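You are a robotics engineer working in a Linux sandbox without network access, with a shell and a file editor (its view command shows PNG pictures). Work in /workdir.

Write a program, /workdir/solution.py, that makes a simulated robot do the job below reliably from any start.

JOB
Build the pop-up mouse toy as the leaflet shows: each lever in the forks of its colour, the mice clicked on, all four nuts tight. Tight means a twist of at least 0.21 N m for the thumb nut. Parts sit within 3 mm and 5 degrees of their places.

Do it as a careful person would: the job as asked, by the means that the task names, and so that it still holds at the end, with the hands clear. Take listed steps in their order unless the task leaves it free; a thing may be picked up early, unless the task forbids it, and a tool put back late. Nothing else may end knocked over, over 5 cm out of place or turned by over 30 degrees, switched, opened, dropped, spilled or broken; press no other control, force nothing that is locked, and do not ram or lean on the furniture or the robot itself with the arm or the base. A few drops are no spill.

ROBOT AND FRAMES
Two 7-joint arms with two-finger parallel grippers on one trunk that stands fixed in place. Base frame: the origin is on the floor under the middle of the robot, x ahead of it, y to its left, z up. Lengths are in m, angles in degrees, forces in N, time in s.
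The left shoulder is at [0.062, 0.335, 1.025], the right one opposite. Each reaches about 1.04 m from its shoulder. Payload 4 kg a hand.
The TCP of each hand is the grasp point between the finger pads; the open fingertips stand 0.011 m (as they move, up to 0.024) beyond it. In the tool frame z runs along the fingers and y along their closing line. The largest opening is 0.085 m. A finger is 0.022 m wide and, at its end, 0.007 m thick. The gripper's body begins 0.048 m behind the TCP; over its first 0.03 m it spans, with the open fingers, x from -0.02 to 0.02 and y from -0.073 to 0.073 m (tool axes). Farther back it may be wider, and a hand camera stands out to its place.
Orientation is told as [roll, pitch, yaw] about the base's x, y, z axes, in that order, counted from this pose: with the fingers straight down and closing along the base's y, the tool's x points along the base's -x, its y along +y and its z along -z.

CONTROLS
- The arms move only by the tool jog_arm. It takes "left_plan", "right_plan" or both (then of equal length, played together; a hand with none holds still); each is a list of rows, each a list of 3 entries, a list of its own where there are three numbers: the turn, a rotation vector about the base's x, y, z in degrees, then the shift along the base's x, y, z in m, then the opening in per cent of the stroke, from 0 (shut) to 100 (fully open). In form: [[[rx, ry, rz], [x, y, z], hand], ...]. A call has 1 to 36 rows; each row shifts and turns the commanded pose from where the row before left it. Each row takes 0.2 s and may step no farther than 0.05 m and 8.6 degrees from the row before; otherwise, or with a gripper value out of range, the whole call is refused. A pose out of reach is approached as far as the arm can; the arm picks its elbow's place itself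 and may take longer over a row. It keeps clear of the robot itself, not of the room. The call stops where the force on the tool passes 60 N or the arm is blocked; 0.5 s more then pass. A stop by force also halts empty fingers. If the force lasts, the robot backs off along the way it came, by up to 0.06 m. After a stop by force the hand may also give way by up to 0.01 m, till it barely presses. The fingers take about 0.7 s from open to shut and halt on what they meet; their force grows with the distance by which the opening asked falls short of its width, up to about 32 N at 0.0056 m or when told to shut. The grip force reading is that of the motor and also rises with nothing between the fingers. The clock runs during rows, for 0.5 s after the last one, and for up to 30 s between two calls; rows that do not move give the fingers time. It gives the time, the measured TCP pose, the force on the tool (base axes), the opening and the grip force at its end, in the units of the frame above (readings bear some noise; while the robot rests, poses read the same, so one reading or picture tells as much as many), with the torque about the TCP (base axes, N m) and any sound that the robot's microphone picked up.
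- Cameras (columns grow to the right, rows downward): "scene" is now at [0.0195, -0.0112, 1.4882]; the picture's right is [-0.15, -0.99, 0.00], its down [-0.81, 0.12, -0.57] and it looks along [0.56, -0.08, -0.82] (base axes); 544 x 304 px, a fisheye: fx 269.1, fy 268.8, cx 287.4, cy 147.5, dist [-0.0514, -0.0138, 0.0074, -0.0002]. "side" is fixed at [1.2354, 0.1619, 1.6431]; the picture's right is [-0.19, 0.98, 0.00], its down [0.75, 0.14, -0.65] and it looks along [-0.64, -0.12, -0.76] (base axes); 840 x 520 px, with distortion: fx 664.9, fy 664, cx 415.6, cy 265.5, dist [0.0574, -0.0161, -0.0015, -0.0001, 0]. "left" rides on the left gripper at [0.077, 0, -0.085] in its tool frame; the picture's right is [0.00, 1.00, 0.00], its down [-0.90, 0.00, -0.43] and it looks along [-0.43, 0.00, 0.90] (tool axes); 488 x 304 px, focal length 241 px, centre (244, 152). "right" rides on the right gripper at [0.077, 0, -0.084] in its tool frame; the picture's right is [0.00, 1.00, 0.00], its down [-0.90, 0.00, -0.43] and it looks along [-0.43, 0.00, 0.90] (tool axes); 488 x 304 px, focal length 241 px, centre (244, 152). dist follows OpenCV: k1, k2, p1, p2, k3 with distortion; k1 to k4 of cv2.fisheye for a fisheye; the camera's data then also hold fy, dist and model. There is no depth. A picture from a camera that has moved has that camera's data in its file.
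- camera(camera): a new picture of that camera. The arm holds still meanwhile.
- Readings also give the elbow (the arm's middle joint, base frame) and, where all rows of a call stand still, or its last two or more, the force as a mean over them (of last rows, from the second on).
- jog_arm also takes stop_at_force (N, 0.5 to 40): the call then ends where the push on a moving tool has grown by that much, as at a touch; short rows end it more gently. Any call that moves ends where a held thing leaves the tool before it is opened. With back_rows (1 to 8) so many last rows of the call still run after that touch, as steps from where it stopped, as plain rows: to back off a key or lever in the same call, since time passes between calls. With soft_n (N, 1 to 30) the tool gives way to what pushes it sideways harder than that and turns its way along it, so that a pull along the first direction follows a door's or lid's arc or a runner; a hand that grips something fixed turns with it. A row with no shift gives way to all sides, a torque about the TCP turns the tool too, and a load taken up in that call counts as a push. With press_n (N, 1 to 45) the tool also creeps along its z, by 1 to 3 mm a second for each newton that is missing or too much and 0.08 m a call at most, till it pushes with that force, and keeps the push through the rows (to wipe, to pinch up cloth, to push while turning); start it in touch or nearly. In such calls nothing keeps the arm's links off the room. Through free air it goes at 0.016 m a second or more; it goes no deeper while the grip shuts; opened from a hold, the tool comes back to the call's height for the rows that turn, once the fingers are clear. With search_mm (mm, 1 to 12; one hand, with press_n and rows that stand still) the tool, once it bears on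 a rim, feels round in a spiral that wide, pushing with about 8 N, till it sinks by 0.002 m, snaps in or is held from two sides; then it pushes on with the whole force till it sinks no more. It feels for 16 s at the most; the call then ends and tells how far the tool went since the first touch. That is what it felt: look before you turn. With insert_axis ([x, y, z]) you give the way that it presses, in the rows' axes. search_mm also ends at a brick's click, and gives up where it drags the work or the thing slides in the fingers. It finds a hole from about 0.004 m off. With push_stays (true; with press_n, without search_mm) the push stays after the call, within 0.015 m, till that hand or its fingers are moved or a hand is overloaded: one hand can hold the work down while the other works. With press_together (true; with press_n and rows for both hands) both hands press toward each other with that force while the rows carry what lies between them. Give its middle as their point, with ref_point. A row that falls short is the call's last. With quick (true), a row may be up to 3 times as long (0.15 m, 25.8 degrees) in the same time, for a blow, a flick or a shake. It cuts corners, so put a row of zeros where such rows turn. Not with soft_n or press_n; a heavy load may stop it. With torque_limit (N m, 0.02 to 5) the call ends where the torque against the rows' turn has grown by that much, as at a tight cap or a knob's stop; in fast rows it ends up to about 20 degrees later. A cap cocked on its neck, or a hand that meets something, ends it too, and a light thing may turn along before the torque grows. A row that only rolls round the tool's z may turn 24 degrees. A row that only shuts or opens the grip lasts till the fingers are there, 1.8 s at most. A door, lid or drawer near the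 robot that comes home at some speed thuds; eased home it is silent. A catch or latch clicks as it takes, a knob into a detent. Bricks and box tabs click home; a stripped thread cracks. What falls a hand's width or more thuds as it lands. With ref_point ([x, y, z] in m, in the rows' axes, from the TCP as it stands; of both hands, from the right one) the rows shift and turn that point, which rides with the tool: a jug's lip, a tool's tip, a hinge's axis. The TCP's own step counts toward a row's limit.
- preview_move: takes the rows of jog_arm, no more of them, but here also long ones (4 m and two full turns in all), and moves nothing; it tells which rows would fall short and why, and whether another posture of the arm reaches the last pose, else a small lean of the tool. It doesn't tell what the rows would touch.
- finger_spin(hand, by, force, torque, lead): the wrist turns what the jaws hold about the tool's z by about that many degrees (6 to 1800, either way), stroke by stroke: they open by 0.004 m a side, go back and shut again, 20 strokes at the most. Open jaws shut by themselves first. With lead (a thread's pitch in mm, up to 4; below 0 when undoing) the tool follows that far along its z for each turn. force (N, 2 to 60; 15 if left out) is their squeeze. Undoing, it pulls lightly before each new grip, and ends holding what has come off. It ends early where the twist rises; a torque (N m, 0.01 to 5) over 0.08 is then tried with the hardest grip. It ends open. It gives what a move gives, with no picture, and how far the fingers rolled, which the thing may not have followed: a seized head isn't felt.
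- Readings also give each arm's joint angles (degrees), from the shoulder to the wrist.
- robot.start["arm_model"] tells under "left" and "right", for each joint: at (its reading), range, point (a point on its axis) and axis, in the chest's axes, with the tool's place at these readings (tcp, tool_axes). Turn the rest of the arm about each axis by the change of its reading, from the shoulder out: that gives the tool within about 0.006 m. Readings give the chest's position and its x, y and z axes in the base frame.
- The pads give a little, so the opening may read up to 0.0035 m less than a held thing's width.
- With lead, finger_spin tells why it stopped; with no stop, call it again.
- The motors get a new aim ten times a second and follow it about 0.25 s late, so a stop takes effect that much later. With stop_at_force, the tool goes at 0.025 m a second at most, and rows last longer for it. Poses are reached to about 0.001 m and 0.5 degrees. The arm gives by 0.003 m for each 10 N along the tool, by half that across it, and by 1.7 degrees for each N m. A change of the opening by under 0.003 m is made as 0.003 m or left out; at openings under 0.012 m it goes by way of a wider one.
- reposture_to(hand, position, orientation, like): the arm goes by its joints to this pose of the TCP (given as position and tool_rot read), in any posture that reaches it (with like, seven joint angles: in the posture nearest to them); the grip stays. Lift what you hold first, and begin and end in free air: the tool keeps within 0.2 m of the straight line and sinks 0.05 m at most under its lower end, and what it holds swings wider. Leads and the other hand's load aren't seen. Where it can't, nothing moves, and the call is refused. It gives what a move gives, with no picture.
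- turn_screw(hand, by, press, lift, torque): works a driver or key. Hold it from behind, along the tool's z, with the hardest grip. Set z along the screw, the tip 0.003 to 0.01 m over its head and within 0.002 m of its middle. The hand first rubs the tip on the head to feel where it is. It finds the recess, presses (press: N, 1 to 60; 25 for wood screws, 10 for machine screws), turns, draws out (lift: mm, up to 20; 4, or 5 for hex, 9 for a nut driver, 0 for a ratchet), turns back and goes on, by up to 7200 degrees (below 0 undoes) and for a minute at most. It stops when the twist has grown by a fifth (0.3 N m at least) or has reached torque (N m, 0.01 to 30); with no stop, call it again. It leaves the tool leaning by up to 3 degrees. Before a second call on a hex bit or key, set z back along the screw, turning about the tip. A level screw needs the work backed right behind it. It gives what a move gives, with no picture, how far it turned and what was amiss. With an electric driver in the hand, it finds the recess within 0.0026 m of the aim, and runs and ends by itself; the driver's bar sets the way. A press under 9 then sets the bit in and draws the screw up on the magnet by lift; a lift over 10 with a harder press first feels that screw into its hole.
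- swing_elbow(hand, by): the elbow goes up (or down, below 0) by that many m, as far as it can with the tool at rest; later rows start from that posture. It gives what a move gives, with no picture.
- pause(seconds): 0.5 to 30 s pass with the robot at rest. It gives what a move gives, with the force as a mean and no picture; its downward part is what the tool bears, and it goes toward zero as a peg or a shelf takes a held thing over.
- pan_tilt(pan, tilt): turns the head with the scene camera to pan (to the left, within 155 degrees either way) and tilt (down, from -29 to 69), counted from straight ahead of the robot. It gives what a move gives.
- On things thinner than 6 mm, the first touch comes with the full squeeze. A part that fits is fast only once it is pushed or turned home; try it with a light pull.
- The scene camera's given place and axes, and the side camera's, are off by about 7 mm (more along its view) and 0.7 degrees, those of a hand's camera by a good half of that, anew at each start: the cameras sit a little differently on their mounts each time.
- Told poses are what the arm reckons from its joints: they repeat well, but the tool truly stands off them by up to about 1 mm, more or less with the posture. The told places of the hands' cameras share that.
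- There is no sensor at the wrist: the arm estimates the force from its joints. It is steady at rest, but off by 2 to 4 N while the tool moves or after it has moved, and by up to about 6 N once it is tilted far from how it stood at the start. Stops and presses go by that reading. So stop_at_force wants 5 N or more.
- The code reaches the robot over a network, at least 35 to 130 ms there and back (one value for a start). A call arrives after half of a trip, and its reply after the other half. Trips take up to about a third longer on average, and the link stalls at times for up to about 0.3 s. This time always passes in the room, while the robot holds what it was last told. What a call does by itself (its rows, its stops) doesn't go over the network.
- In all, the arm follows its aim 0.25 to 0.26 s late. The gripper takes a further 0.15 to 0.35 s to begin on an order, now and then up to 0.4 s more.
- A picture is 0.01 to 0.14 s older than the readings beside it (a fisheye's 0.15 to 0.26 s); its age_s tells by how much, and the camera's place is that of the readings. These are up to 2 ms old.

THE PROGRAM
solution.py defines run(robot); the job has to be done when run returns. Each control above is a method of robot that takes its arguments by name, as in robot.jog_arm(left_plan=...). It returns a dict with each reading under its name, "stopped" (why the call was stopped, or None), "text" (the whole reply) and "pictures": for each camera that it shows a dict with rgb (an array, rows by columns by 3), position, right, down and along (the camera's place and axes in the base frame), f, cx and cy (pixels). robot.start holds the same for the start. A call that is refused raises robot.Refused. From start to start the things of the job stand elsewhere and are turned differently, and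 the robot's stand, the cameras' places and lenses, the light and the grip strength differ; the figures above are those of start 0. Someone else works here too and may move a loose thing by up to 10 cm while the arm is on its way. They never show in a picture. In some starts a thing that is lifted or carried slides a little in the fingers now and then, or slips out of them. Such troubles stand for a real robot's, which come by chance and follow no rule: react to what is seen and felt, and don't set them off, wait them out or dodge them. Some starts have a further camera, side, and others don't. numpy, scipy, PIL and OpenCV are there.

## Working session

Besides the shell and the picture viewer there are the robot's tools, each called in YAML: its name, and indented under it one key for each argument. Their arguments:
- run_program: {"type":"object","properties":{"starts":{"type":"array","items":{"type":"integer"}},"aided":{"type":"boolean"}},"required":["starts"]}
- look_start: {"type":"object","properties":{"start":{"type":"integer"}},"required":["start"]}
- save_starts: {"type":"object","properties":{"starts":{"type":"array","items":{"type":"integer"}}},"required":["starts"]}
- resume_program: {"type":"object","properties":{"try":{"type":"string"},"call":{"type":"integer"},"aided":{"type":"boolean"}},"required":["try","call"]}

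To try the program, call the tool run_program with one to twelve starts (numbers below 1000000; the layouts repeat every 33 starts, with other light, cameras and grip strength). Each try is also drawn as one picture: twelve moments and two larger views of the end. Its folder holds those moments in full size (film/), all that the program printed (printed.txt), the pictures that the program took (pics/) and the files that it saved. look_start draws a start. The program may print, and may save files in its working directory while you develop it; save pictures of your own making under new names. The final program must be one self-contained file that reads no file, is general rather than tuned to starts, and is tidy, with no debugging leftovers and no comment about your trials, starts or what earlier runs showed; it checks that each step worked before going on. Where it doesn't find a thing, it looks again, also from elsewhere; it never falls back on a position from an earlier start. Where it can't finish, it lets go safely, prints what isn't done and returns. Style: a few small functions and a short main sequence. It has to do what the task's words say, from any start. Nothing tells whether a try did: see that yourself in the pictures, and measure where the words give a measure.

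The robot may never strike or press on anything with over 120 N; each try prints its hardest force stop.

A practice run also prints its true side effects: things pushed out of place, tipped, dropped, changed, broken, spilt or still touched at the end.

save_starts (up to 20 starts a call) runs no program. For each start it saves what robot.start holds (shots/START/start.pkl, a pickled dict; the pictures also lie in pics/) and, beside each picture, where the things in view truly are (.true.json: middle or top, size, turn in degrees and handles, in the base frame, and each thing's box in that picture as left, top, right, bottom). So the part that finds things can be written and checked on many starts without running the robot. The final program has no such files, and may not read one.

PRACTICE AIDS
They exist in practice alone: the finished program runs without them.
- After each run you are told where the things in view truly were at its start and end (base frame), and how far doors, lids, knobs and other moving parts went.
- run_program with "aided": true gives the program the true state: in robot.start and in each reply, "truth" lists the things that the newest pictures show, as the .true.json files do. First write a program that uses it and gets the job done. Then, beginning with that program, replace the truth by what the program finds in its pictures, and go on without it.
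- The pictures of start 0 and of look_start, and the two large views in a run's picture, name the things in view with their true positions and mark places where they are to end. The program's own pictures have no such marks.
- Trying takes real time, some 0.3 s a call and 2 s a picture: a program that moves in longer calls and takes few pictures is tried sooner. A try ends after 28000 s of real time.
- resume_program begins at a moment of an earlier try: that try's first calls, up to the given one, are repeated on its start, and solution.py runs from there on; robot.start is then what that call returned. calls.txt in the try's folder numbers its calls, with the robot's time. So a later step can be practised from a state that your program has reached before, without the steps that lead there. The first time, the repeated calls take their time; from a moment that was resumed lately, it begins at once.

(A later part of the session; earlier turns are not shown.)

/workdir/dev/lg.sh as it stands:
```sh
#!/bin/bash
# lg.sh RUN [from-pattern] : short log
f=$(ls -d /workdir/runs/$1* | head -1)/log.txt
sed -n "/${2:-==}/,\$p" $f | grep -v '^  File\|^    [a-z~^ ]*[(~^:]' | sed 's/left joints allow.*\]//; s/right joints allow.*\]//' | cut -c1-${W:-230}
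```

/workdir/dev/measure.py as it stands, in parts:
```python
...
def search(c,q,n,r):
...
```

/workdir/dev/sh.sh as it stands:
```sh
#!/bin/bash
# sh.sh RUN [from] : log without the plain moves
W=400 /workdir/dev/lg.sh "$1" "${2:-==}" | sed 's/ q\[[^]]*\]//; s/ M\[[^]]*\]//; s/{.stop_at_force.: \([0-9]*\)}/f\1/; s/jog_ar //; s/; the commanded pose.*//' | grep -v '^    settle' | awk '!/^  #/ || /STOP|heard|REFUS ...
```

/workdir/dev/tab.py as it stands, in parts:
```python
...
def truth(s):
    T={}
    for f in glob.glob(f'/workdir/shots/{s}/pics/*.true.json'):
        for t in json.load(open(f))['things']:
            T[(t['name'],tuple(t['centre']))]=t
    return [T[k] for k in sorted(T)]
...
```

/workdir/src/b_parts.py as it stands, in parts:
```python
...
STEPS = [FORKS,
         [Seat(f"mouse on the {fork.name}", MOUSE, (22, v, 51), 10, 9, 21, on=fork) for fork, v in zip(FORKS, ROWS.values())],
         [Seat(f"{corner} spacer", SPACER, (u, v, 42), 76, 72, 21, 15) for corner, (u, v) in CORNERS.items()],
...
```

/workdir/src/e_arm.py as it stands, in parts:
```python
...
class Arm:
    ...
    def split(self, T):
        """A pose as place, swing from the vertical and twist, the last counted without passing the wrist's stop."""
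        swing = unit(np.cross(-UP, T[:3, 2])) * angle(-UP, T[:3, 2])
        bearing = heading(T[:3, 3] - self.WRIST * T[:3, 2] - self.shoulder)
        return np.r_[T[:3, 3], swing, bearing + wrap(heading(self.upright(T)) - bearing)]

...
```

```bash
cd /workdir && for s in 132 135 137; do echo "### $s"; A=1 W=150 dev/sh.sh 016_start$s '== mouse on the red' | awk '/^- click_home/{p=1} /^inspect/{p=0} p' | grep -v '^over\|^see_base\|^see_mounted' | sed 's/ t[0-9]* / /; s/mouse on the //; s/ r\[/ [/' | cut -c1-135 | head -62; done
```

```text
### 132
- click_home
  #496 r 1  p[673.2 71.6 834.9] [0.2 9.9 -131.3] F[-0.3 0.1 -1.3] g22.0  
  #497 r 12 f14 p[673.5 71.9 832.9] [0.3 10.2 -131.3] F[-4.7 -1.8 10.3] g22.0  
  #498 r 12 f18 p[674.0 73.5 826.3] [0.4 10.6 -131.3] F[-5.7 -1.6 13.6] g22.0  heard: snap
- let_go
  #499 r 3  p[674.9 73.3 825.8] [0.3 10.6 -131.3] F[-1.8 0.2 -1.4] g36.0  
  #500 r 4  p[673.3 71.2 848.0] [0.3 10.0 -131.3] F[-0.7 0.1 -0.8] g36.0  
  #501 r 4  p[673.0 71.4 872.5] [0.3 10.0 -131.3] F[-1.0 -0.9 -1.8] g85.1  
misfit red lever [0.1 0.9 1.1 -2.4 2.5 -0.1] across 0.7 up 1.1 turn 3.5 fast True err[0.0 -1.0 0.6] yaw0.1 tilt 3.8/3
- click_home
  #518 l 1  p[678.6 28.5 833.2] [-0.3 0.1 118.9] F[1.0 0.0 0.4] g21.7  
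  #519 l 12 f14 p[678.8 27.8 831.8] [-0.4 0.2 119.0] F[-2.6 1.7 11.7] g21.7  
  #520 l 12 f18 p[679.0 26.6 827.3] [-0.5 0.7 118.9] F[-3.7 1.1 18.6] g21.7  heard: snap
- let_go
  #521 l 3  p[679.9 26.9 826.5] [-0.4 0.7 118.9] F[0.0 0.0 0.2] g36.0  
  #522 l 4  p[678.6 28.7 848.0] [-0.3 0.0 118.9] F[-0.5 -0.9 -0.4] g36.0  
  #523 l 4  p[678.5 28.7 862.3] [-0.3 0.1 118.9] F[0.9 -0.9 -0.2] g85.1  
misfit green lever [-0.4 0.6 -0.5 0.1 0.7 3.1] across 0.9 up -0.5 turn 3.4 fast True err[-1.0 1.5 -1.5] yaw0.5 tilt 0.8/0
- click_home
  #550 r 1  p[680.6 -22.3 835.6] [0.0 9.2 -102.6] F[-0.1 0.3 -0.9] g21.3  
  #551 r 14 f14 p[680.8 -21.9 833.3] [0.1 9.5 -102.6] F[-5.3 -2.6 11.0] g21.3  
  #552 r 12 f18 p[681.4 -19.5 829.4] [0.4 10.0 -102.5] F[-6.9 -1.8 20.4] g21.7  
  #553 r 10 f22 p[681.7 -18.6 824.5] [0.4 10.2 -102.4] F[-10.0 -3.7 25.1] g21.7  heard: snap
- let_go
  #554 r 3  p[681.3 -18.6 824.9] [0.4 10.2 -102.4] F[-1.0 -1.0 -0.6] g36.0  
  #555 r 4  p[680.2 -22.2 838.2] [0.1 9.1 -102.5] F[0.1 -1.3 -2.2] g35.7  
  #556 r 4  p[680.7 -21.6 852.8] [-0.1 9.1 -102.5] F[-0.9 -1.1 -2.5] g84.7  
misfit blue lever [0.6 0.6 2.1 -4.4 0.5 5.4] across 0.9 up 2.1 turn 6.9 fast True err[-0.5 -0.8 1.2] yaw-0.4 tilt 4.6/4
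- click_home
  #564 r 1  p[680.3 -20.1 829.6] [-0.1 9.4 -116.4] F[-3.4 -1.5 -1.0] g21.7  
- let_go
  #565 r 3  p[681.0 -19.0 829.6] [-0.3 9.8 -116.9] F[-0.8 1.1 -2.0] g36.4  
  #566 r 4  p[680.8 -19.1 864.8] [-0.3 9.8 -116.9] F[-0.8 -1.0 -2.0] g36.4  
  #567 r 4  p[680.7 -19.6 879.5] [-0.3 9.8 -116.5] F[-0.3 -0.9 -1.7] g84.7  
misfit blue lever [0.6 1.0 2.5 0.5 0.2 0.1] across 1.2 up 2.5 turn 0.6 fast True err[-0.6 -0.4 1.4] yaw0.3 tilt 0.4/1
- click_home
  #598 l 1  p[681.1 -61.7 834.7] [0.8 5.9 139.4] F[1.1 0.1 0.6] g22.0  
  #599 l 12 f14 p[681.1 -62.1 832.7] [0.8 6.2 139.4] F[-3.5 3.1 12.4] g22.0  
  #600 l 12 f18 p[682.6 -63.6 830.3] [0.8 6.7 139.4] F[-3.9 2.1 19.3] g22.0  
  #601 l 10 f22 p[683.4 -64.7 819.3] [0.8 6.9 139.4] F[-2.7 0.1 18.5] g21.7  heard: snap
- let_go
  #602 l 3  p[684.3 -64.7 818.6] [0.8 6.9 139.4] F[0.9 -1.5 0.6] g36.4  
  #603 l 4  p[681.4 -62.0 837.9] [0.7 5.9 139.4] F[-0.2 -0.7 -0.6] g36.4  
  #604 l 4  p[680.9 -61.6 862.6] [0.7 6.0 139.5] F[0.2 0.1 -0.7] g85.1  
misfit white lever [-0.1 -1.9 1.7 1.6 3.5 -1.9] across 1.0 up 1.7 turn 4.0 fast True err[0.6 0.9 0.9] yaw0.4 tilt 3.7/4
- click_home
  #613 r 1  p[680.6 -65.7 830.4] [0.1 10.0 -177.1] F[-2.1 1.4 -2.1] g22.0  
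- let_go
  #614 r 3  p[682.0 -65.7 830.7] [0.2 10.0 -177.0] F[-1.0 0.1 -2.7] g35.7  
  #615 r 4  p[681.5 -66.1 866.0] [0.2 10.0 -177.0] F[-0.9 1.0 -0.7] g35.7  
  #616 r 4  p[681.8 -65.9 880.4] [0.2 10.1 -177.0] F[-0.5 -0.5 0.1] g85.1  
misfit white lever [0.3 -1.9 1.8 -0.3 -0.3 -0.3] across 1.0 up 1.8 turn 0.6 fast True err[-0.4 -0.4 1.2] yaw0.3 tilt 0.5/1
### 135
- click_home
  #144 l 1  p[619.7 20.9 832.8] [0.1 -0.2 91.3] F[0.4 -0.9 1.8] g22.1  
  #145 l 12 f14 p[619.9 20.4 827.7] [0.1 -0.3 91.3] F[-1.6 1.5 9.8] g22.1  heard: snap
- let_go
  #146 l 3  p[619.9 20.5 827.5] [0.1 -0.3 91.3] F[0.6 -0.1 2.4] g36.1  
  #147 l 4  p[619.5 21.1 858.2] [0.1 -0.3 91.3] F[1.0 0.5 0.2] g36.1  
  #148 l 4  p[619.1 21.7 872.5] [0.1 -0.2 91.3] F[0.9 -1.2 1.7] g85.1  
misfit red lever [0.4 -0.3 1.4 0.5 0.2 0.0] across 0.8 up 1.4 turn 0.5 fast True err[0.4 0.6 0.8] yaw0.1 tilt 0.4/0
- click_home
  #173 r 1  p[619.3 -24.6 834.7] [-0.3 -1.3 -73.7] F[-1.3 -0.9 -1.5] g21.2  
  #174 r 14 f14 p[619.1 -24.5 832.1] [0.0 -1.3 -73.7] F[-3.7 -2.1 11.0] g21.2  
  #175 r 12 f18 p[619.0 -23.7 828.0] [0.1 -1.2 -73.7] F[-7.6 -4.1 20.0] g21.6  
  #176 r 8 f22 p[619.6 -23.1 819.9] [0.2 -1.1 -73.7] F[-5.7 -3.7 20.6] g21.2  heard: snap
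- let_go
  #177 r 3  p[619.2 -23.3 820.2] [0.2 -1.1 -73.7] F[0.4 -0.7 -1.8] g36.8  
  #178 r 4  p[619.0 -25.1 839.2] [-0.1 -1.5 -73.7] F[-1.6 0.9 -0.3] g36.8  
  #179 r 4  p[619.4 -24.9 854.1] [-0.3 -1.2 -73.8] F[-0.6 0.4 -1.7] g85.1  
misfit green lever [0.6 1.0 -0.0 0.8 -0.3 -6.2] across 1.3 up -0.0 turn 6.3 fast True err[-0.7 -0.4 -0.7] yaw0.1 tilt 0.8/0
- click_home
  #187 r 1  p[618.5 -24.5 826.7] [0.4 -0.3 -88.6] F[-1.9 1.1 -2.9] g22.1  
- let_go
  #188 r 3  p[618.6 -25.0 826.9] [0.5 -0.3 -88.6] F[-1.3 -0.1 -1.8] g36.1  
  #189 r 4  p[619.1 -24.7 862.4] [0.5 -0.3 -88.6] F[-0.4 0.7 -2.0] g36.1  
  #190 r 4  p[618.9 -25.2 877.1] [0.2 0.0 -88.6] F[-1.1 0.0 -0.9] g85.1  
misfit green lever [0.1 0.5 0.2 -0.6 -0.7 -0.8] across 0.7 up 0.2 turn 1.3 fast True err[-0.3 -0.8 -0.3] yaw-0.6 tilt 1.3/1
- click_home
  #205 l 1  p[620.4 -71.5 833.7] [0.4 -0.5 -163.9] F[0.6 -0.1 1.3] g21.2  
  #206 l 12 f14 p[620.7 -71.9 831.9] [0.6 -0.3 -163.8] F[-0.7 1.6 12.6] g21.2  
  #207 l 12 f18 p[621.5 -72.6 827.1] [0.7 -0.2 -163.7] F[-2.8 1.5 18.9] g21.2  heard: snap
- let_go
  #208 l 3  p[621.2 -72.5 827.3] [0.7 -0.2 -163.7] F[1.5 -0.7 0.7] g36.1  
  #209 l 4  p[620.1 -71.8 847.1] [0.2 0.0 -163.8] F[0.8 -0.9 1.1] g36.1  
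  #210 l 4  p[620.1 -71.8 861.9] [0.0 -0.4 -163.7] F[0.3 -1.7 0.4] g85.1  
misfit blue lever [-0.4 -1.8 1.1 -0.2 0.4 -3.0] across 1.4 up 1.1 turn 3.0 fast True err[0.5 -0.1 0.5] yaw-0.0 tilt 0.6/0
### 137
- click_home
  #200 r 1  p[655.4 21.9 834.0] [0.0 9.9 -72.4] F[-1.0 -2.3 1.4] g21.3  
  #201 r 10 f14 p[655.4 22.2 832.7] [0.1 10.0 -72.4] F[-4.1 -4.1 11.3] g21.3  
  #202 r 10 f18 p[655.9 23.1 827.7] [0.4 10.2 -72.3] F[-4.1 -3.7 15.6] g21.3  heard: snap
- let_go
  #203 r 3  p[655.9 22.8 827.6] [0.4 10.3 -72.3] F[0.1 -2.6 -0.8] g35.9  
  #204 r 4  p[654.7 22.4 851.1] [-0.2 9.9 -72.4] F[-0.7 -2.9 1.6] g35.9  
  #205 r 4  p[655.1 22.3 865.9] [-0.3 9.9 -72.5] F[0.0 -3.9 -0.2] g85.3  
misfit red lever [0.6 1.2 0.3 -1.1 -1.0 -2.5] across 1.2 up 0.3 turn 2.9 fast True err[-0.7 -1.0 -0.1] yaw-1.7 tilt 1.1/0
- click_home
  #310 l 1  p[651.9 -21.5 835.5] [0.1 10.1 165.3] F[-1.4 0.8 0.2] g21.3  
  #311 l 12 f14 p[652.5 -21.7 833.0] [0.1 10.5 165.3] F[-2.4 1.0 10.9] g21.3  
  #312 l 10 f18 p[653.3 -22.9 830.0] [0.3 10.9 165.3] F[-4.1 2.0 17.9] g21.6  
  #313 l 10 f22 p[653.9 -23.4 824.3] [0.2 11.1 165.3] F[-3.3 2.0 21.2] g21.6  heard: snap
- let_go
  #314 l 3  p[654.7 -23.3 823.9] [0.2 11.1 165.3] F[-0.4 -0.1 -1.3] g35.9  
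  #315 l 4  p[651.9 -21.2 840.7] [0.1 9.9 165.3] F[-1.2 0.1 -1.2] g35.9  
  #316 l 4  p[651.7 -21.5 856.1] [0.1 10.1 165.4] F[-1.3 -1.7 0.3] g85.3  
misfit green lever [-0.6 -3.0 1.7 1.2 6.3 5.9] across 2.9 up 1.7 turn 8.6 fast True err[0.7 -0.5 1.0] yaw-0.2 tilt 6.3/6
- click_home
  #324 l 2  p[652.1 -24.6 829.9] [0.0 10.2 165.1] F[-3.1 -0.4 -0.5] g21.3  
- let_go
  #325 l 3  p[653.5 -24.5 830.4] [0.0 10.2 165.1] F[-0.4 -0.4 -0.1] g35.9  
  #326 l 4  p[653.8 -24.2 865.2] [0.0 10.2 165.1] F[-0.3 -0.5 -1.4] g35.9  
  #327 l 4  p[653.6 -24.5 880.5] [0.1 10.3 165.2] F[-1.4 -0.7 0.4] g84.8  
misfit green lever [0.1 -2.8 3.3 0.9 2.4 4.2] across 2.6 up 3.3 turn 4.8 fast True err[0.9 -0.5 2.9] yaw0.0 tilt 2.5/2
- click_home
  #336 r 1  p[654.5 -24.6 830.1] [-0.1 0.0 164.8] F[-3.7 -0.9 1.5] g21.3  
- let_go
  #337 r 3  p[655.0 -24.6 830.5] [-0.1 0.0 164.7] F[-1.4 -0.1 0.1] g35.9  
  #338 r 4  p[655.5 -24.7 866.2] [-0.1 0.0 164.8] F[-0.4 0.6 -1.0] g35.9  
  #339 r 4  p[655.6 -24.6 880.6] [-0.2 0.1 164.7] F[-0.9 -0.2 0.3] g85.3  
misfit green lever [-0.2 -2.3 2.3 0.4 0.9 2.5] across 2.2 up 2.3 turn 2.5 fast True err[-0.3 -0.2 2.1] yaw-1.0 tilt 1.1/0
- click_home
  #365 r 1  p[655.1 -67.1 834.6] [-0.2 -0.9 -152.1] F[-0.4 -2.5 1.3] g21.6  
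  #366 r 12 f14 p[656.3 -66.3 831.6] [-0.2 -0.6 -152.1] F[-3.0 -4.0 11.7] g21.6  
  #367 r 10 f18 p[656.6 -66.0 827.1] [-0.2 -0.4 -152.1] F[-5.3 -3.9 18.3] g21.6  heard: snap
- let_go
  #368 r 3  p[657.6 -65.8 826.5] [-0.2 -0.4 -152.1] F[-0.7 -1.9 0.7] g35.9  
  #369 r 4  p[655.4 -67.1 850.2] [-0.4 -0.8 -152.1] F[-0.3 -0.3 -1.1] g35.9  
  #370 r 4  p[654.9 -66.8 864.5] [-0.4 -0.9 -152.1] F[0.8 0.7 -0.9] g85.3  
misfit blue lever [-0.3 1.4 1.1 -1.2 3.1 3.0] across 1.7 up 1.1 turn 4.3 fast True err[-1.2 -0.8 0.7] yaw-3.4 tilt 3.5/5
- click_home
  #378 r 1  p[655.2 -65.4 828.7] [-0.2 -0.1 -150.1] F[-3.2 -2.0 -1.5] g21.6  
- let_go
  #379 r 3  p[656.3 -65.3 828.9] [-0.2 -0.1 -150.1] F[-1.3 -0.8 -1.7] g34.1  
  #380 r 4  p[655.9 -65.3 864.4] [-0.2 0.0 -150.1] F[0.9 -1.9 -1.3] g34.1  
  #381 r 4  p[656.1 -65.0 878.1] [-0.2 0.0 -150.2] F[0.3 0.4 -0.8] g85.3  
misfit blue lever [-0.0 1.7 1.3 0.1 0.9 2.9] across 2.0 up 1.3 turn 2.7 fast True err[-0.5 -0.8 1.4] yaw-1.5 tilt 1.0/1
- click_home
  #407 r 1  p[655.2 -113.3 834.0] [-0.1 -0.7 -152.9] F[0.0 -1.6 0.9] g21.6  
  #408 r 12 f14 p[655.7 -112.6 831.4] [-0.1 -0.3 -152.9] F[-1.9 -1.5 10.9] g21.6  
  #409 r 10 f18 p[656.3 -112.2 826.6] [0.0 -0.2 -152.9] F[-4.4 -2.1 16.2] g21.6  heard: snap
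- let_go
  #410 r 3  p[656.7 -112.3 826.3] [0.0 -0.2 -152.9] F[-0.8 -1.2 0.0] g35.9  
  #411 r 4  p[654.7 -113.5 849.6] [-0.2 -0.7 -152.9] F[-1.2 0.8 0.2] g35.9  
  #412 r 4  p[655.2 -112.9 864.0] [-0.2 -0.7 -152.9] F[-2.2 0.4 0.2] g85.3  
misfit white lever [-0.5 0.5 0.6 -0.8 3.9 4.2] across 1.0 up 0.6 turn 5.7 fast True err[-1.6 -0.8 0.3] yaw-0.2 tilt 4.0/4
- click_home
  #420 r 1  p[654.7 -112.6 828.4] [-0.6 0.3 -150.2] F[-2.7 -0.8 0.7] g21.6  
- let_go
  #421 r 3  p[655.9 -112.4 828.4] [-0.6 0.3 -150.2] F[-1.3 -0.2 0.3] g36.4  
```

```bash
cd /workdir && grep -h 'press_n\|soft_n\|search_mm' runs/0*/log.txt | cut -c1-260 | head -20; grep -l 'press_n' runs/*/solution.py
```

```text
  #143 t314 jog_ar l 20 {'press_n': 40, 'insert_axis': [0, 0, -1]} p[598.8 170.1 802.2] r[0.2 1.0 -167.7] F[-10.3 5.1 38.8] M[0.17 0.27 0.20] g20.8 q[2 51 -27 80 26 54 -48]  left joints allow a turn about the tool's z of: [250.0, -190.0] | heard: snap
  #160 t346 jog_ar l 20 {'press_n': 40, 'insert_axis': [0, 0, -1]} p[596.4 123.1 802.0] r[0.2 1.2 177.0] F[-8.9 6.1 40.6] M[0.29 0.55 0.07] g21.6 q[6 53 -29 77 28 56 -38]  left joints allow a turn about the tool's z of: [230.0, -190.0] | heard: snap
  #188 t412 jog_ar r 20 {'press_n': 40, 'insert_axis': [0, 0, -1]} p[591.5 80.2 812.1] r[0.2 1.3 -109.7] F[-7.5 -5.7 39.8] M[-0.22 0.52 0.00] g21.3 q[23 69 -47 47 44 77 14]  right joints allow a turn about the tool's z of: [220.0, -170.0] | heard: snap
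  #228 t513 jog_ar l 20 {'press_n': 40, 'insert_axis': [0, 0, -1]} p[590.3 32.0 812.6] r[2.2 0.3 -138.2] F[-16.3 11.1 39.7] M[-0.48 -0.31 -0.01] g21.6 q[33 52 8 70 -8 57 -66]  left joints allow a turn about the tool's z of: [280.0, -130.0] | heard: snap
  #153 t324 jog_ar r 20 {'press_n': 40, 'insert_axis': [0, 0, -1]} p[652.1 27.0 814.9] r[0.9 -11.2 -46.1] F[-13.7 -8.9 40.2] M[-0.31 -0.05 -0.06] g21.5 q[25 68 -39 43 48 78 81]  right joints allow a turn about the tool's z of: [280.0, -100.0] | heard: snap
  #171 t362 jog_ar l 20 {'press_n': 40, 'insert_axis': [0, 0, -1]} p[656.8 -20.5 804.7] r[0.7 10.6 -165.8] F[-10.7 8.8 39.3] M[-0.06 0.26 0.02] g21.1 q[33 60 -0 54 9 59 -52]  left joints allow a turn about the tool's z of: [250.0, -150.0] | heard: snap
  #199 t427 jog_ar r 20 {'press_n': 40, 'insert_axis': [0, 0, -1]} p[658.8 -62.2 812.7] r[-0.6 -0.4 -152.1] F[-10.9 -4.8 39.6] M[0.04 -0.07 -0.11] g21.1 q[16 62 -22 50 20 71 -6]  right joints allow a turn about the tool's z of: [190.0, -190.0] | heard: snap
  #229 t493 jog_ar l 20 {'press_n': 40, 'insert_axis': [0, 0, -1]} p[654.9 -112.3 815.3] r[-0.2 11.6 119.1] F[-11.1 6.4 40.0] M[0.14 0.49 0.10] g21.1 q[27 68 -26 39 21 66 18]  left joints allow a turn about the tool's z of: [170.0, -210.0]
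runs/009_start101/solution.py
runs/010_start101/solution.py
runs/011_start100/solution.py
runs/011_start101/solution.py
runs/011_start104/solution.py
runs/012_start104/solution.py
runs/013_start104/solution.py
runs/014_start101/solution.py
```

```bash
cd /workdir && for s in 132 133 134 135 136 137; do echo "### $s"; grep '^see_held' runs/016_start$s/log.txt | python3 -c "
import sys,re
n=0
for l in sys.stdin:
    n+=1
    m=re.search(r'd\[([^]]*)\]\[([^]]*)\] score (\S+) (.*)',l); d=list(map(float,m[1].split())); r=list(map(float,m[2].split()))
    e=re.search(r'err\[([^]]*)\] yaw(\S+)',l)
    ee=list(map(float,e[1].split())) if e else [0]
    if max(map(abs,d))>1.5 or max(map(abs,r))>3 or max(map(abs,ee))>2: print(l[9:150].strip())
print(n)
"; done; A=1 W=170 dev/sh.sh 016_start134 '== green lever' | head -24
```

```text
### 132
[613.6 24.7 864.8 0.1 -0.6 3.7] d[0.3 -0.0 -0.4][0.2 -0.6 0.1] score 0.68 err[-0.6 0.2 -2.1] yaw-0.3 tilt 0.6/1
[616.5 -67.4 862.0 -0.3 -0.9 3.3] d[-1.5 -0.3 -3.1][0.0 -0.8 0.1] score 0.61 err[-1.7 0.1 -3.9] yaw0.3 tilt 1.0/1
[618.6 -67.2 809.1 -0.2 0.1 3.5] d[-0.2 -0.2 0.1][0.1 0.1 0.1] score 0.59 err[-1.4 -0.6 -3.9] yaw0.5 tilt 0.2/1
[678.3 27.8 859.7 -0.1 0.3 7.1] d[0.1 0.1 -0.2][-0.1 0.3 4.1] score 0.58 err[-0.7 0.9 0.3] yaw0.1 tilt 0.3/0
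[673.8 3.6 856.2 2.9 -0.9 -177.2] d[0.1 -0.6 -4.3][-2.8 0.5 -0.3] score 0.87 err[-0.2 -0.2 0.2] yaw179.8 tilt 3.0/3
[702.3 109.8 866.9 -0.2 0.9 123.5] d[-0.3 0.5 -0.9][-0.6 -0.8 0.0] score 0.68 err[139.3 411.8 104.9] yaw174.5 tilt 0.9/0
[706.9 -92.7 865.9 -5.3 -3.4 75.8] d[0.0 0.3 -1.9][2.5 -5.8 -0.4] score 0.64 err[-1.1 0.3 -0.1] yaw91.8 tilt 6.3/9
24
### 133
[627.6 148.3 865.6 0.0 0.8 -8.2] d[-1.8 0.2 1.1][0.4 1.1 0.2] score 0.55 err[0.6 0.0 -0.5] yaw-0.2 tilt 0.8/0
[624.0 102.6 806.7 -0.6 -2.1 -8.4] d[0.4 -0.4 -2.0][-0.5 -1.4 0.2] score 0.65 err[0.5 0.5 -1.0] yaw0.6 tilt 2.2/1
[616.1 57.5 804.4 -0.2 -1.4 -8.8] d[-0.5 0.1 -3.3][-0.1 -0.9 -0.1] score 0.68 err[-0.3 1.2 -4.4] yaw0.2 tilt 1.4/1
[608.2 11.6 863.1 -0.7 -0.5 -8.3] d[-1.5 0.0 -2.8][-0.0 -0.2 0.1] score 0.56 err[-1.0 0.4 -3.8] yaw-0.3 tilt 0.8/0
[610.1 11.4 806.9 -0.1 -0.9 -8.2] d[0.2 -0.2 -0.6][-0.1 -0.4 0.0] score 0.53 err[-1.1 1.2 -3.9] yaw-0.2 tilt 0.9/0
[695.6 139.2 860.6 -0.9 -0.4 -4.0] d[0.1 0.9 0.5][-0.8 0.1 4.1] score 0.50 err[-0.5 0.4 0.2] yaw22.0 tilt 0.9/1
[693.3 138.6 821.7 -0.6 0.5 -4.5] d[-0.2 0.1 -0.4][0.2 0.1 3.6] score 0.53 err[-0.6 0.7 -0.6] yaw25.5 tilt 0.8/0
10
### 134
[528.6 125.2 865.7 -1.0 -0.1 -2.7] d[-0.3 0.1 -0.2][-0.2 -0.3 0.4] score 0.61 err[-4.4 -400.0 113.7] yaw10.3 tilt 1.0/172
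[528.9 126.6 809.1 -0.1 -0.3 -3.0] d[0.2 0.1 0.2][0.1 0.0 -0.3] score 0.62 err[-4.2 -398.9 57.2] yaw10.0 tilt 0.3/172
6
### 135
14
### 136
[555.3 5.3 867.0 0.3 0.6 -10.1] d[-0.3 0.0 1.0][0.1 0.1 0.0] score 0.75 err[-2.7 -0.3 -0.1] yaw-0.1 tilt 0.7/0
[555.7 6.3 810.5 0.6 0.3 -10.2] d[0.4 -0.1 -0.1][0.1 -0.1 -0.1] score 0.72 err[-2.4 -0.5 0.5] yaw-0.2 tilt 0.6/0
18
### 137
[589.9 -20.5 808.1 0.0 -1.4 -0.4] d[0.5 -0.0 -1.6][-0.2 -1.3 -0.0] score 0.57 err[-0.3 -0.6 -2.7] yaw-0.4 tilt 1.4/1
[587.2 -113.0 805.9 0.0 -1.2 -0.2] d[-1.0 0.3 -3.5][-0.0 -1.2 0.1] score 0.51 err[-1.0 -0.1 -3.9] yaw-0.2 tilt 1.2/0
[682.5 59.6 885.0 -1.1 1.8 -0.4] d[-0.2 0.0 -3.2][-1.2 1.7 0.0] score 0.66 err[-1.5 -1.4 -4.0] yaw126.6 tilt 2.1/2
20
== green lever (state at call 60, t126)
- take
plan 0.5s green lever left w12 pick [516.0 524.8 784.1 180.0 14.8 -13.5] lean 15 put [552.0 125.6 805.6 -179.9 20.1 177.2] lean 20 final True
  #61 t131 l 13  p[516.4 524.6 833.9] r[0.0 -14.6 166.5] F[1.9 0.5 0.6] g85.2  
see_part green lever [540.0 520.2 765.4 -1.0 4.4 166.7] d[-0.4 1.3 1.1][0.0 0.9 0.2] err[-0.6 0.3 -1.3] yaw0.7 tilt 4.5/5
plan 0.5s green lever left w12 pick [515.9 525.9 785.6 180.0 15.6 -13.3] lean 16 put [552.0 125.6 805.6 -179.9 20.1 177.2] lean 20 final True
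- grip
  #63 t134 l 4  p[515.9 526.1 834.0] r[-0.1 -15.7 166.5] F[3.3 1.1 1.5] g19.6  
  #64 t135 l 2  p[516.4 526.0 810.3] r[-0.1 -15.7 166.5] F[1.8 -1.2 0.5] g19.6  
  #65 t137 l 8 f7 p[515.9 525.5 785.8] r[-0.1 -15.7 166.5] F[1.0 -1.1 1.6] g19.6  
  #66 t138 l 3  p[515.9 525.5 785.8] r[-0.1 -15.7 166.5] F[0.9 -1.1 1.5] g12.0  
- line_up
  #67 t140 l 28  p[518.9 485.3 896.1] r[3.1 -11.8 148.9] F[0.3 1.5 0.2] g0.0 STOP row 6 (left hand): the held thing left the tool 
!! line_up: Mishap stopped in row 6 (left hand): the held thing left the tool
!! build: Mishap stopped in row 6 (left hand): the held thing left the tool
- clear_hands
  #68 t142 l 3  p[519.0 485.0 895.9] r[3.2 -11.8 148.9] F[0.5 1.6 0.8] g18.0  
  #69 t143 l 1  p[519.0 485.0 895.9] r[3.2 -11.8 148.9] F[0.4 1.6 0.9] g18.0  
  #70 t145 repost l   p[400.0 559.7 1000.1] r[0.0 0.1 -155.0] F[-0.2 0.8 0.0] g18.0  
  #71 t146 r 3  p[400.1 -560.1 999.7] r[0.1 0.2 155.2] F[0.0 -0.2 0.7] g85.2  
  #72 t147 r 1  p[400.1 -560.1 999.7] r[0.1 0.2 155.2] F[0.1 -0.1 0.7] g85.2  
  #73 t150 repost r   p[400.0 -559.7 1000.3] r[0.0 -0.3 155.0] F[1.2 -1.2 1.2] g85.2  
== survey
  #74 t152 l 8  p[420.1 500.2 970.2] r[-0.2 24.8 -179.9] F[-1.3 0.5 0.9] g85.2  
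```

```bash
cd /workdir && cat dev/tab.py | head -30; python3 - <<'E'
import sys; sys.path.insert(0,'dev')
from tab import truth
import collections
c=collections.Counter()
for s in range(33):
    tr=truth(s)
    for t in tr: c[(t['name'],round(t.get('tilt',0)/10)*10)]+=1
for k in sorted(c): print(k,c[k],end='; ')
print(); print(truth(0)[0])
E
```

```text
import json,glob,sys
def truth(s):
    T={}
    for f in glob.glob(f'/workdir/shots/{s}/pics/*.true.json'):
        for t in json.load(open(f))['things']:
            T[(t['name'],tuple(t['centre']))]=t
    return [T[k] for k in sorted(T)]
if __name__=='__main__':
  for s in map(int,sys.argv[1:]):
    print('--',s, [f.split('_')[-1][:-10] for f in glob.glob(f'/workdir/shots/{s}/pics/*.true.json')])
    for t in truth(s):
        ex={k:v for k,v in t.items() if k not in('name','centre','size','yaw','tilt','foot_top_z','box')}
        print('  ',t['name'][:9],*t['centre'],t['yaw'],t['tilt'],ex or '')
('blue paddle lever', 0) 28; ('blue paddle lever', 10) 2; ('blue paddle lever', 20) 2; ('blue paddle lever', 60) 1; ('cheese board', 0) 33; ('green paddle lever', 0) 8; ('green paddle lever', 10) 23; ('green paddle lever', 20) 1; ('green paddle lever', 30) 1; ('mouse head', 0) 33; ('mouse head', 70) 1; ('mouse head', 90) 29; ('mouse head', 100) 68; ('mouse head', 110) 1; ('red paddle lever', 0) 33; ('thumb nut', 0) 47; ('thumb nut', 10) 4; ('thumb nut', 20) 14; ('thumb nut', 30) 1; ('toy base', 0) 33; ('white paddle lever', 0) 33; ('wooden spacer', 0) 131; ('wooden spacer', 90) 1; 
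{'name': 'blue paddle lever', 'centre': [0.704, 0.219, 0.78], 'size': [0.034, 0.142, 0.032], 'yaw': -90.0, 'tilt': 0, 'foot_top_z': [0.764, 0.796], 'box': [145, 179, 174, 255]}
```

```bash
cd /workdir && A=1 W=220 dev/sh.sh 016_start132 '== cheese board' | cut -c1-200 | sed 's/ t[0-9]* / /' | awk '/== survey/{exit} {print}' | grep -v '^- \|^plan' | tail -78; grep 'settle base' runs/016_start132/log.txt | tail -12 | tr '\n' ' '
```

```text
see_held [702.3 109.8 866.9 -0.2 0.9 123.5] d[-0.3 0.5 -0.9][-0.6 -0.8 0.0] score 0.68 err[139.3 411.8 104.9] yaw174.5 tilt 0.9/0
see_base [658.9 3.6 750.5 -0.2 0.0 3.5] d[0.1 1.1 -0.1][-0.2 0.1 0.2] err[0.9 -0.2 0.5] yaw0.5 tilt 0.2/0
  #703 l 3  p[702.9 110.3 873.5] r[-0.1 -0.7 153.5] F[-0.2 -0.6 -0.4] g28.0  
  #704 l 15 f6 p[703.2 110.3 862.3] r[-0.1 -0.7 153.5] F[-0.4 0.1 0.1] g28.0 STOP row 14 (left hand) touch 
over nut [0.1 0.3 6.1]
  #705 finger l  {'by': 1800, 'lead': 1.25, 'torque': 0.3} p[703.1 110.8 859.9] r[1.0 0.1 -6.8] F[0.2 0.3 0.1] g42.0  fingers rolled: 880.0 | strokes: 6
over nut [0.0 0.8 3.7]
  #706 finger l  {'by': 1800, 'lead': 1.25, 'torque': 0.3} p[703.8 112.5 858.7] r[1.0 0.0 -7.0] F[0.8 -0.1 0.1] g42.0  fingers rolled: 720.0 | strokes: 5
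over nut [0.7 2.5 2.5]
  #707 finger l  {'by': 1800, 'lead': 1.25, 'torque': 0.3} p[703.6 113.1 857.3] r[-1.1 -0.9 141.9] F[0.3 0.0 -0.7] g42.0 STOP the twist at the wrist rose to the torque asked for fingers rolled: 
  #708 l 3  p[703.6 113.1 857.2] r[-1.1 -0.9 141.9] F[0.3 -0.1 -0.8] g42.0  
  #709 l 4  p[703.6 113.1 892.5] r[-1.1 -0.9 141.8] F[1.3 0.5 0.0] g42.0  
  #710 l 4  p[704.0 113.3 907.1] r[-1.1 -0.7 141.8] F[1.0 -0.8 0.4] g85.1  
see_base [659.5 6.9 749.9 -0.2 -0.1 3.1] d[0.6 3.3 -0.6][-0.0 -0.1 -0.4] err[0.4 0.0 -0.1] yaw0.1 tilt 0.2/0
misfit rear left nut [0.5 -0.6 1.1 -1.7 2.2 108.7] across 0.8 up 1.1 turn 2.8 fast True err[141.2 415.2 74.2] yaw162.8 tilt 2.9/0
see_mounted rear left nut [-0.2 0.0 0.0 -0.0 0.0 108.5] err[140.5 415.7 73.1] yaw162.6 tilt 0.2/0
inspect rear left nut True
== rear right nut (state at call 711, t1658)
  #712 l 17  p[399.4 559.6 1000.1] r[-0.1 0.1 -154.7] F[0.1 -0.3 0.4] g85.1  
  #713 r 12  p[560.8 -301.6 832.7] r[-0.7 1.4 158.6] F[-0.8 -0.6 -0.9] g85.1  
see_part nut [562.0 -302.1 762.6 0.0 0.0 -5.6] d[0.2 0.0 -0.3][-0.1 1.5 0.7] err[-1.0 -0.1 0.6] yaw45.4 tilt 0.0/0
  #715 r 4  p[562.5 -301.7 832.8] r[-0.2 0.0 159.4] F[-1.4 -0.6 -1.3] g42.7  
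  #716 r 2  p[562.0 -302.3 807.2] r[-0.2 0.0 159.4] F[0.0 -0.3 -1.7] g42.7  
  #717 r 8 f7 p[561.5 -302.1 782.0] r[-0.2 0.0 159.4] F[-0.5 -0.3 -1.1] g42.7  
  #718 r 3  p[561.8 -302.5 782.4] r[0.1 0.1 159.4] F[-0.7 -0.4 -1.9] g28.7  
  #719 r 11  p[714.8 -93.9 886.8] r[0.2 -0.2 -162.1] F[-1.5 -0.4 -1.9] g28.7  
see_held [715.3 -93.7 866.7 -0.5 -1.1 32.8] d[0.6 0.3 -0.5][0.4 -1.3 -0.1] score 0.65 err[-0.7 -0.7 -0.3] yaw45.8 tilt 1.2/0
see_base [658.8 6.2 750.1 -0.1 -0.0 3.0] d[-0.7 -0.7 0.2][0.1 0.0 -0.1] err[-0.2 -0.7 0.1] yaw-0.0 tilt 0.1/0
  #721 r 3  p[713.9 -95.0 873.0] r[0.3 -1.4 -161.6] F[-0.1 -0.5 -2.1] g28.7  
  #722 r 15 f6 p[714.0 -95.0 862.7] r[0.2 -1.4 -162.1] F[0.9 0.1 -1.6] g28.7 STOP row 14 (right hand) touch 
over nut [0.0 0.0 6.8]
  #723 finger r  {'by': 1800, 'lead': 1.25, 'torque': 0.3} p[708.0 -99.1 860.7] r[1.4 1.5 38.1] F[-0.7 -0.6 -2.8] g42.7  fingers rolled: 880.0 | strokes: 6
over nut [-6.0 -4.1 4.8]
  #724 finger r  {'by': 1800, 'lead': 1.25, 'torque': 0.3} p[707.2 -100.4 858.5] r[1.1 1.0 37.9] F[0.0 -0.1 -1.8] g43.7  fingers rolled: 720.0 | strokes: 5
over nut [-6.8 -5.4 2.6]
  #725 finger r  {'by': 1800, 'lead': 1.25, 'torque': 0.3} p[707.9 -100.4 856.6] r[-0.5 -1.5 -175.0] F[-1.7 0.0 -1.3] g43.7 STOP the twist at the wrist rose to the torque asked for fingers rolle
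  #726 r 3  p[707.9 -100.4 856.6] r[-0.5 -1.5 -175.0] F[-1.7 -0.1 -1.4] g43.7  
  #727 r 4  p[707.5 -100.6 891.4] r[-0.5 -1.5 -175.0] F[-0.9 -0.9 -2.4] g43.7  
  #728 r 4  p[707.8 -100.6 906.2] r[-0.6 -1.3 -175.0] F[-0.6 -1.4 -2.1] g84.7  
see_base [654.8 10.4 749.4 -0.1 -0.2 1.2] d[-4.0 4.2 -0.7][-0.0 -0.1 -1.8] err[-1.3 7.5 -0.6] yaw0.2 tilt 0.2/0
misfit rear right nut [-1.8 -6.9 -2.8 6.7 1.6 19.9] across 7.2 up -2.8 turn 6.9 fast True err[-3.0 0.7 -2.6] yaw45.1 tilt 6.7/0
inspect rear right nut False
misfit rear right nut [-1.8 -6.9 -2.8 6.7 1.6 19.9] across 7.2 up -2.8 turn 6.9 fast True err[-3.0 0.7 -2.6] yaw45.1 tilt 6.7/0
  #730 r 6  p[706.6 -101.2 901.9] r[-6.3 -1.5 -159.1] F[0.0 -0.9 -3.1] g84.7  
see_part nut [707.8 -100.5 835.9 1.4 0.7 66.1] d[2.8 -1.2 3.5][-3.2 -4.3 45.0] err[-0.2 -0.5 0.9] yaw90.1 tilt 1.6/0
  #732 r 4  p[708.9 -100.4 902.1] r[-0.6 -1.5 -159.2] F[-1.5 0.3 -3.3] g42.7  
  #733 r 2  p[707.6 -100.5 880.6] r[-0.6 -1.5 -159.2] F[-1.1 -0.9 -0.8] g42.7  
  #734 r 8 f7 p[708.3 -100.4 855.0] r[-0.6 -1.6 -158.7] F[-1.4 -0.7 -1.5] g42.7  
  #735 r 3  p[708.1 -100.2 855.0] r[-0.6 -1.6 -158.7] F[-1.6 -0.3 -1.1] g28.0  
  #736 r 5  p[706.8 -92.8 887.4] r[0.5 -0.1 -148.9] F[-1.4 -1.1 -7.9] g28.7  
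see_held [706.9 -92.7 865.9 -5.3 -3.4 75.8] d[0.0 0.3 -1.9][2.5 -5.8 -0.4] score 0.64 err[-1.1 0.3 -0.1] yaw91.8 tilt 6.3/9
see_base [649.9 8.6 750.8 0.4 -0.3 5.0] d[-4.9 -1.8 1.4][0.5 -0.1 3.8] err[1.7 9.2 -15.2] yaw-4.0 tilt 0.5/9
  #738 r 3  p[708.8 -91.8 876.5] r[-0.8 -4.9 -145.1] F[1.2 -2.1 -4.8] g28.7  
  #739 r 15 f6 p[710.5 -90.7 867.0] r[-0.6 -4.9 -145.3] F[-0.2 -0.2 -6.1] g28.3 STOP row 13 (right hand) touch 
over nut [0.1 -0.0 9.8]
  #740 finger r  {'by': 1800, 'lead': 1.25, 'torque': 0.3} p[709.9 -90.2 867.8] r[0.5 -4.9 -152.2] F[-0.7 -0.9 -2.2] g0.0 STOP the grip shut on nothing fingers rolled: 1.0 | strokes: 1 | stopped
  #741 r 3  p[709.3 -89.8 867.4] r[0.5 -4.9 -152.2] F[-1.3 0.5 -2.6] g42.7  
  #742 r 4  p[694.3 -95.6 902.4] r[0.5 -4.8 -152.2] F[-0.3 -0.3 -1.5] g42.7  
  #743 r 4  p[690.6 -97.3 917.7] r[0.3 -5.1 -152.2] F[-0.9 0.1 -2.1] g85.1  
see_base [650.4 5.6 750.1 -0.1 -0.1 6.7] d[0.5 -3.0 -0.7][-0.5 0.2 1.7] err[5.4 5.7 0.1] yaw-4.3 tilt 0.1/0
misfit rear right nut [1.9 -0.9 0.5 0.9 3.0 64.9] across 2.1 up 0.5 turn 3.1 fast False err[0.1 -0.4 1.3] yaw90.5 tilt 3.2/0
inspect rear right nut False
misfit rear right nut [1.9 -0.9 0.5 0.9 3.0 64.9] across 2.1 up 0.5 turn 3.1 fast False err[0.1 -0.4 1.3] yaw90.5 tilt 3.2/0
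  #745 r 6  p[712.5 -93.6 906.2] r[0.9 6.9 -138.6] F[-1.7 -0.2 -2.7] g85.1  
see_part nut [714.2 -92.5 837.3 6.0 1.9 116.3] d[0.1 -0.0 1.0][0.8 5.4 44.5] err[0.2 -0.5 2.3] yaw135.3 tilt 6.3/0
  #747 r 4  p[712.9 -93.0 906.2] r[0.2 3.7 -138.7] F[-0.1 -0.2 -2.3] g43.7  
  #748 r 2  p[713.3 -93.5 882.0] r[0.2 3.7 -138.7] F[0.3 0.3 0.1] g43.7  
  #749 r 8 f7 p[713.4 -93.4 857.1] r[0.2 3.7 -138.7] F[-0.5 0.2 -0.4] g43.7  
  #750 r 3  p[713.2 -93.3 857.1] r[0.2 3.7 -138.7] F[-1.7 0.6 0.9] g28.7  
  #751 r 10  p[682.0 -272.1 888.2] r[0.2 9.3 -161.8] F[-1.0 -0.5 -1.5] g0.0 STOP row 6 (right hand): the held thing left the tool 
!! set_down: Mishap stopped in row 6 (right hand): the held thing left the tool
!! build: Mishap stopped in row 6 (right hand): the held thing left the tool
  #752 r 3  p[681.8 -271.8 887.7] r[0.2 9.3 -161.7] F[-0.9 -0.3 -2.2] g34.7  
  #753 r 1  p[681.8 -271.7 887.7] r[0.2 9.3 -161.7] F[-0.9 -0.5 -2.2] g34.7  
  #754 repost r   p[399.6 -560.2 1000.3] r[-0.1 -0.1 154.8] F[0.5 -0.5 -2.1] g34.7  
  #755 l 3  p[400.1 559.0 999.9] r[-0.1 0.1 -154.8] F[0.3 0.5 0.1] g85.1  
  #756 l 1  p[400.1 559.0 999.9] r[-0.1 0.1 -154.8] F[0.2 0.4 0.2] g85.1  
  #757 repost l   p[399.9 560.0 1000.1] r[-0.1 0.1 -154.7] F[1.0 0.3 -0.3] g85.1  
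    settle base 0.72 0.3s     settle base 0.72 0.4s     settle base 0.58 0.5s     settle base 0.54 0.4s     settle base 0.67 0.5s     settle base 0.60 0.6s     settle base 0.69 0.3s     settle base 0.78 0.5s     settle base 0.77 0.7s     settle base 0.74 0.3s     settle base 0.67 0.5s     settle base 0.63 0.8s 
```

```bash
cd /workdir && export OMP_NUM_THREADS=1 OPENBLAS_NUM_THREADS=1; for s in 133 136 137; do echo "### $s"; grep -B6 '^!! see_part\|^!! inspect' runs/016_start$s/log.txt | grep '^plan\|settle\|^!!\|^  #' | cut -c1-150; done; for s in 132 133 134 135 136 137; do grep -h '    settle' runs/016_start$s/log.txt | awk -v s=$s '{k=($3=="lever")?$3:$2; v=($3=="lever")?$4:$3; a[k]=a[k]" "v} END{for(k in a) print s,k,a[k]}' | sed 's/ 0\./ /g' | cut -c1-260; done
```

```text
### 133
plan 1.4s green lever left w12 pick [700.4 504.2 787.1 168.9 -4.1 29.4] lean 12 put [648.0 368.5 781.8 180.0 -10.0 -90.0] lean 10 final False
  #117 t258 jog_ar l 13  p[700.3 504.4 837.0] r[11.0 3.9 -150.8] F[0.2 -0.3 0.2] M[-0.04 -0.02 0.02] g85.1 q[-35 61 -39 58 27 63 -25]  
    settle green lever 0.38 0.5s
!! see_part: Mishap the green lever is not where it was
### 136
    settle mouse 0.56 0.8s
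plan 1.8s mouse left w22 pick [357.2 -42.2 777.7 180.0 40.0 -79.3] lean 40 put [456.9 -178.4 780.5 180.0 -40.0 30.0] lean 40 final True
  #605 t1307 jog_ar r 19  p[400.3 -560.4 1000.3] r[-0.1 0.1 155.0] F[-1.0 -1.5 0.5] M[0.27 -0.28 -0.14] g84.8 q[-33 16 2 96 -1 68 10]  
  #606 t1311 jog_ar l 18  p[357.3 -42.1 827.3] r[0.2 -40.2 100.8] F[-0.8 -0.2 0.5] M[-0.06 -0.10 -0.13] g85.1 q[45 71 -41 52 42 110 0]  
    settle mouse 0.48 1.2s
!! see_part: Mishap the mouse is not where it was
  #675 t1449 jog_ar l 3 {'stop_at_force': 40} p[621.5 -4.3 839.6] r[-0.7 -1.2 127.4] F[1.1 0.7 2.1] M[-0.19 0.10 0.14] g0.0 q[18 64 -42 48 39 79 4]  
  #676 t1450 jog_ar l 3  p[621.7 -4.5 860.6] r[-0.7 -1.2 127.4] F[1.2 0.7 -0.4] M[-0.03 0.08 -0.21] g0.0 q[18 63 -43 46 39 82 5]  
  #677 t1452 jog_ar l 4  p[621.1 -4.7 876.0] r[-0.8 -1.1 127.4] F[-0.3 -0.9 1.3] M[0.18 -0.02 -0.31] g84.8 q[18 62 -43 46 38 83 5]  
    settle base 0.54 0.6s
    settle mouse 0.22 0.7s
!! inspect: Mishap the mouse on the white lever is not to be seen in its place
### 137
plan 0.5s nut right w29 pick [520.1 -173.6 778.5 179.2 -0.2 -24.8] lean 1 put [480.0 96.0 777.2 180.0 0.0 45.0] lean 0 final True
  #45 t105 jog_ar r 14  p[520.2 -173.6 828.4] r[0.8 0.1 155.4] F[0.7 -1.6 -0.4] M[0.15 0.16 -0.01] g85.3 q[8 40 -17 95 15 48 -57]  
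    settle nut 0.17 0.4s
!! see_part: Mishap the nut is not where it was
plan 0.9s mouse left w22 pick [517.5 296.2 783.2 179.5 -10.1 15.1] lean 10 put [650.6 -22.6 827.9 -179.8 -9.6 14.8] lean 10 final True
  #207 t435 jog_ar r 21  p[399.9 -561.0 999.9] r[0.2 0.0 154.9] F[0.6 -0.5 -0.9] M[0.09 0.17 0.01] g85.3 q[-52 18 -23 95 8 68 1]  
  #208 t438 jog_ar l 11  p[517.0 295.8 833.0] r[0.5 10.1 -164.7] F[0.3 0.6 0.8] M[0.06 0.01 0.00] g85.3 q[-6 32 -17 111 25 30 -44]  
    settle mouse 0.45 0.6s
!! see_part: Mishap the mouse is not where it was
  #457 t956 jog_ar r 3  p[682.3 -147.9 822.8] r[-0.4 0.3 -165.5] F[-0.8 -0.5 1.0] M[-0.07 -0.14 0.03] g34.3 q[8 59 -20 54 18 69 -11]  
  #458 t958 jog_ar r 4  p[682.6 -147.4 858.7] r[-0.4 0.3 -165.5] F[-0.9 -1.7 -0.9] M[0.24 -0.16 -0.06] g34.3 q[9 57 -20 51 17 73 -10]  
  #459 t959 jog_ar r 4  p[681.9 -147.9 873.3] r[-0.4 0.5 -165.5] F[0.3 -1.4 0.2] M[0.07 0.04 -0.13] g84.8 q[9 56 -20 51 17 75 -10]  
    settle base 0.47 0.7s
!! see_base: Mishap the base has moved
!! inspect: Mishap the base has moved
plan 2.5s spacer right w20 pick [711.0 -172.7 785.5 180.0 3.3 -40.3] lean 3 put [529.8 -428.2 786.3 180.0 6.7 -70.3] lean 7 final False
  #617 t1292 jog_ar r 16  p[711.9 -172.6 835.4] r[-0.1 -3.4 139.9] F[-1.7 -0.5 -1.2] M[-0.15 -0.27 -0.07] g85.3 q[8 64 -13 40 9 79 -56]  
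    settle spacer 0.38 0.1s
!! see_part: Mishap the spacer is not where it was
132 spacer  73 81 85 73 85 78 80 78
132 mouse  70 75 69 54 62 71 70 78 74 72 75 71 66 63 77 71 73 69 71
132 board  93 90
132 base  69 66 65 69 66 68 69 67 64 64 64 63 62 61 63 57 61 60 61 70 57 75 75 68 61 62 64 60 64 63 61 62 57 49 59 62 61 67 63 72 72 58 54 67 60 69 78 77 74 67 63
132 nut  79 76 69 80 79 75 80 80
132 lever  78 75 79 80 82 81 75 73
133 spacer  70
133 mouse  69 58 64 65 67 64 70
133 base  68 69 66 73 65 60 60 60 56 62 59 58 71 56 68 68 70
133 nut  75 73
133 lever  77 75 38 77 76 77 74 78 76 70 67
134 base  62 61 63 61 60 60 58 55 57
134 lever  75 73 79 63 61 75 75
135 mouse  64 64 79 75 73 64 69 67 69 74 74 73 66 73 67 63 72 58 57
135 base  66 60 63 59 49 54 62 63 60 68 75 61 68 59 71 66 67 70 66 71 68 63
135 nut  79
135 lever  82 77 82 81 82 81 80 78
136 mouse  66 65 66 68 65 67 53 60 69 68 71 69 71 72 73 66 74 68 67 65 11 72 64 69 61 61 70 74 73 73 58 57 57 55 56 48 67 22
136 base  68 67 67 66 65 64 65 63 66 60 64 60 68 82 69 66 66 69 66 65 71 68 63 65 64 60 54 60 63 64 62 54
136 nut  76
136 lever  82 79 81 80 83 81 76 76
137 spacer  69 59 71 76 75 38
137 mouse  69 68 68 65 45 59 71 66 67 55 57 70 57 50 63 59 66 52 56 64 63
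137 base  55 56 57 52 51 54 54 51 49 55 65 50 68 67 69 59 58 53 56 54 60 53 53 56 52 50 50 48 73 62 49 47 43 45
137 nut  17 76
137 lever  76 75 78 74 75 72 75 71
```

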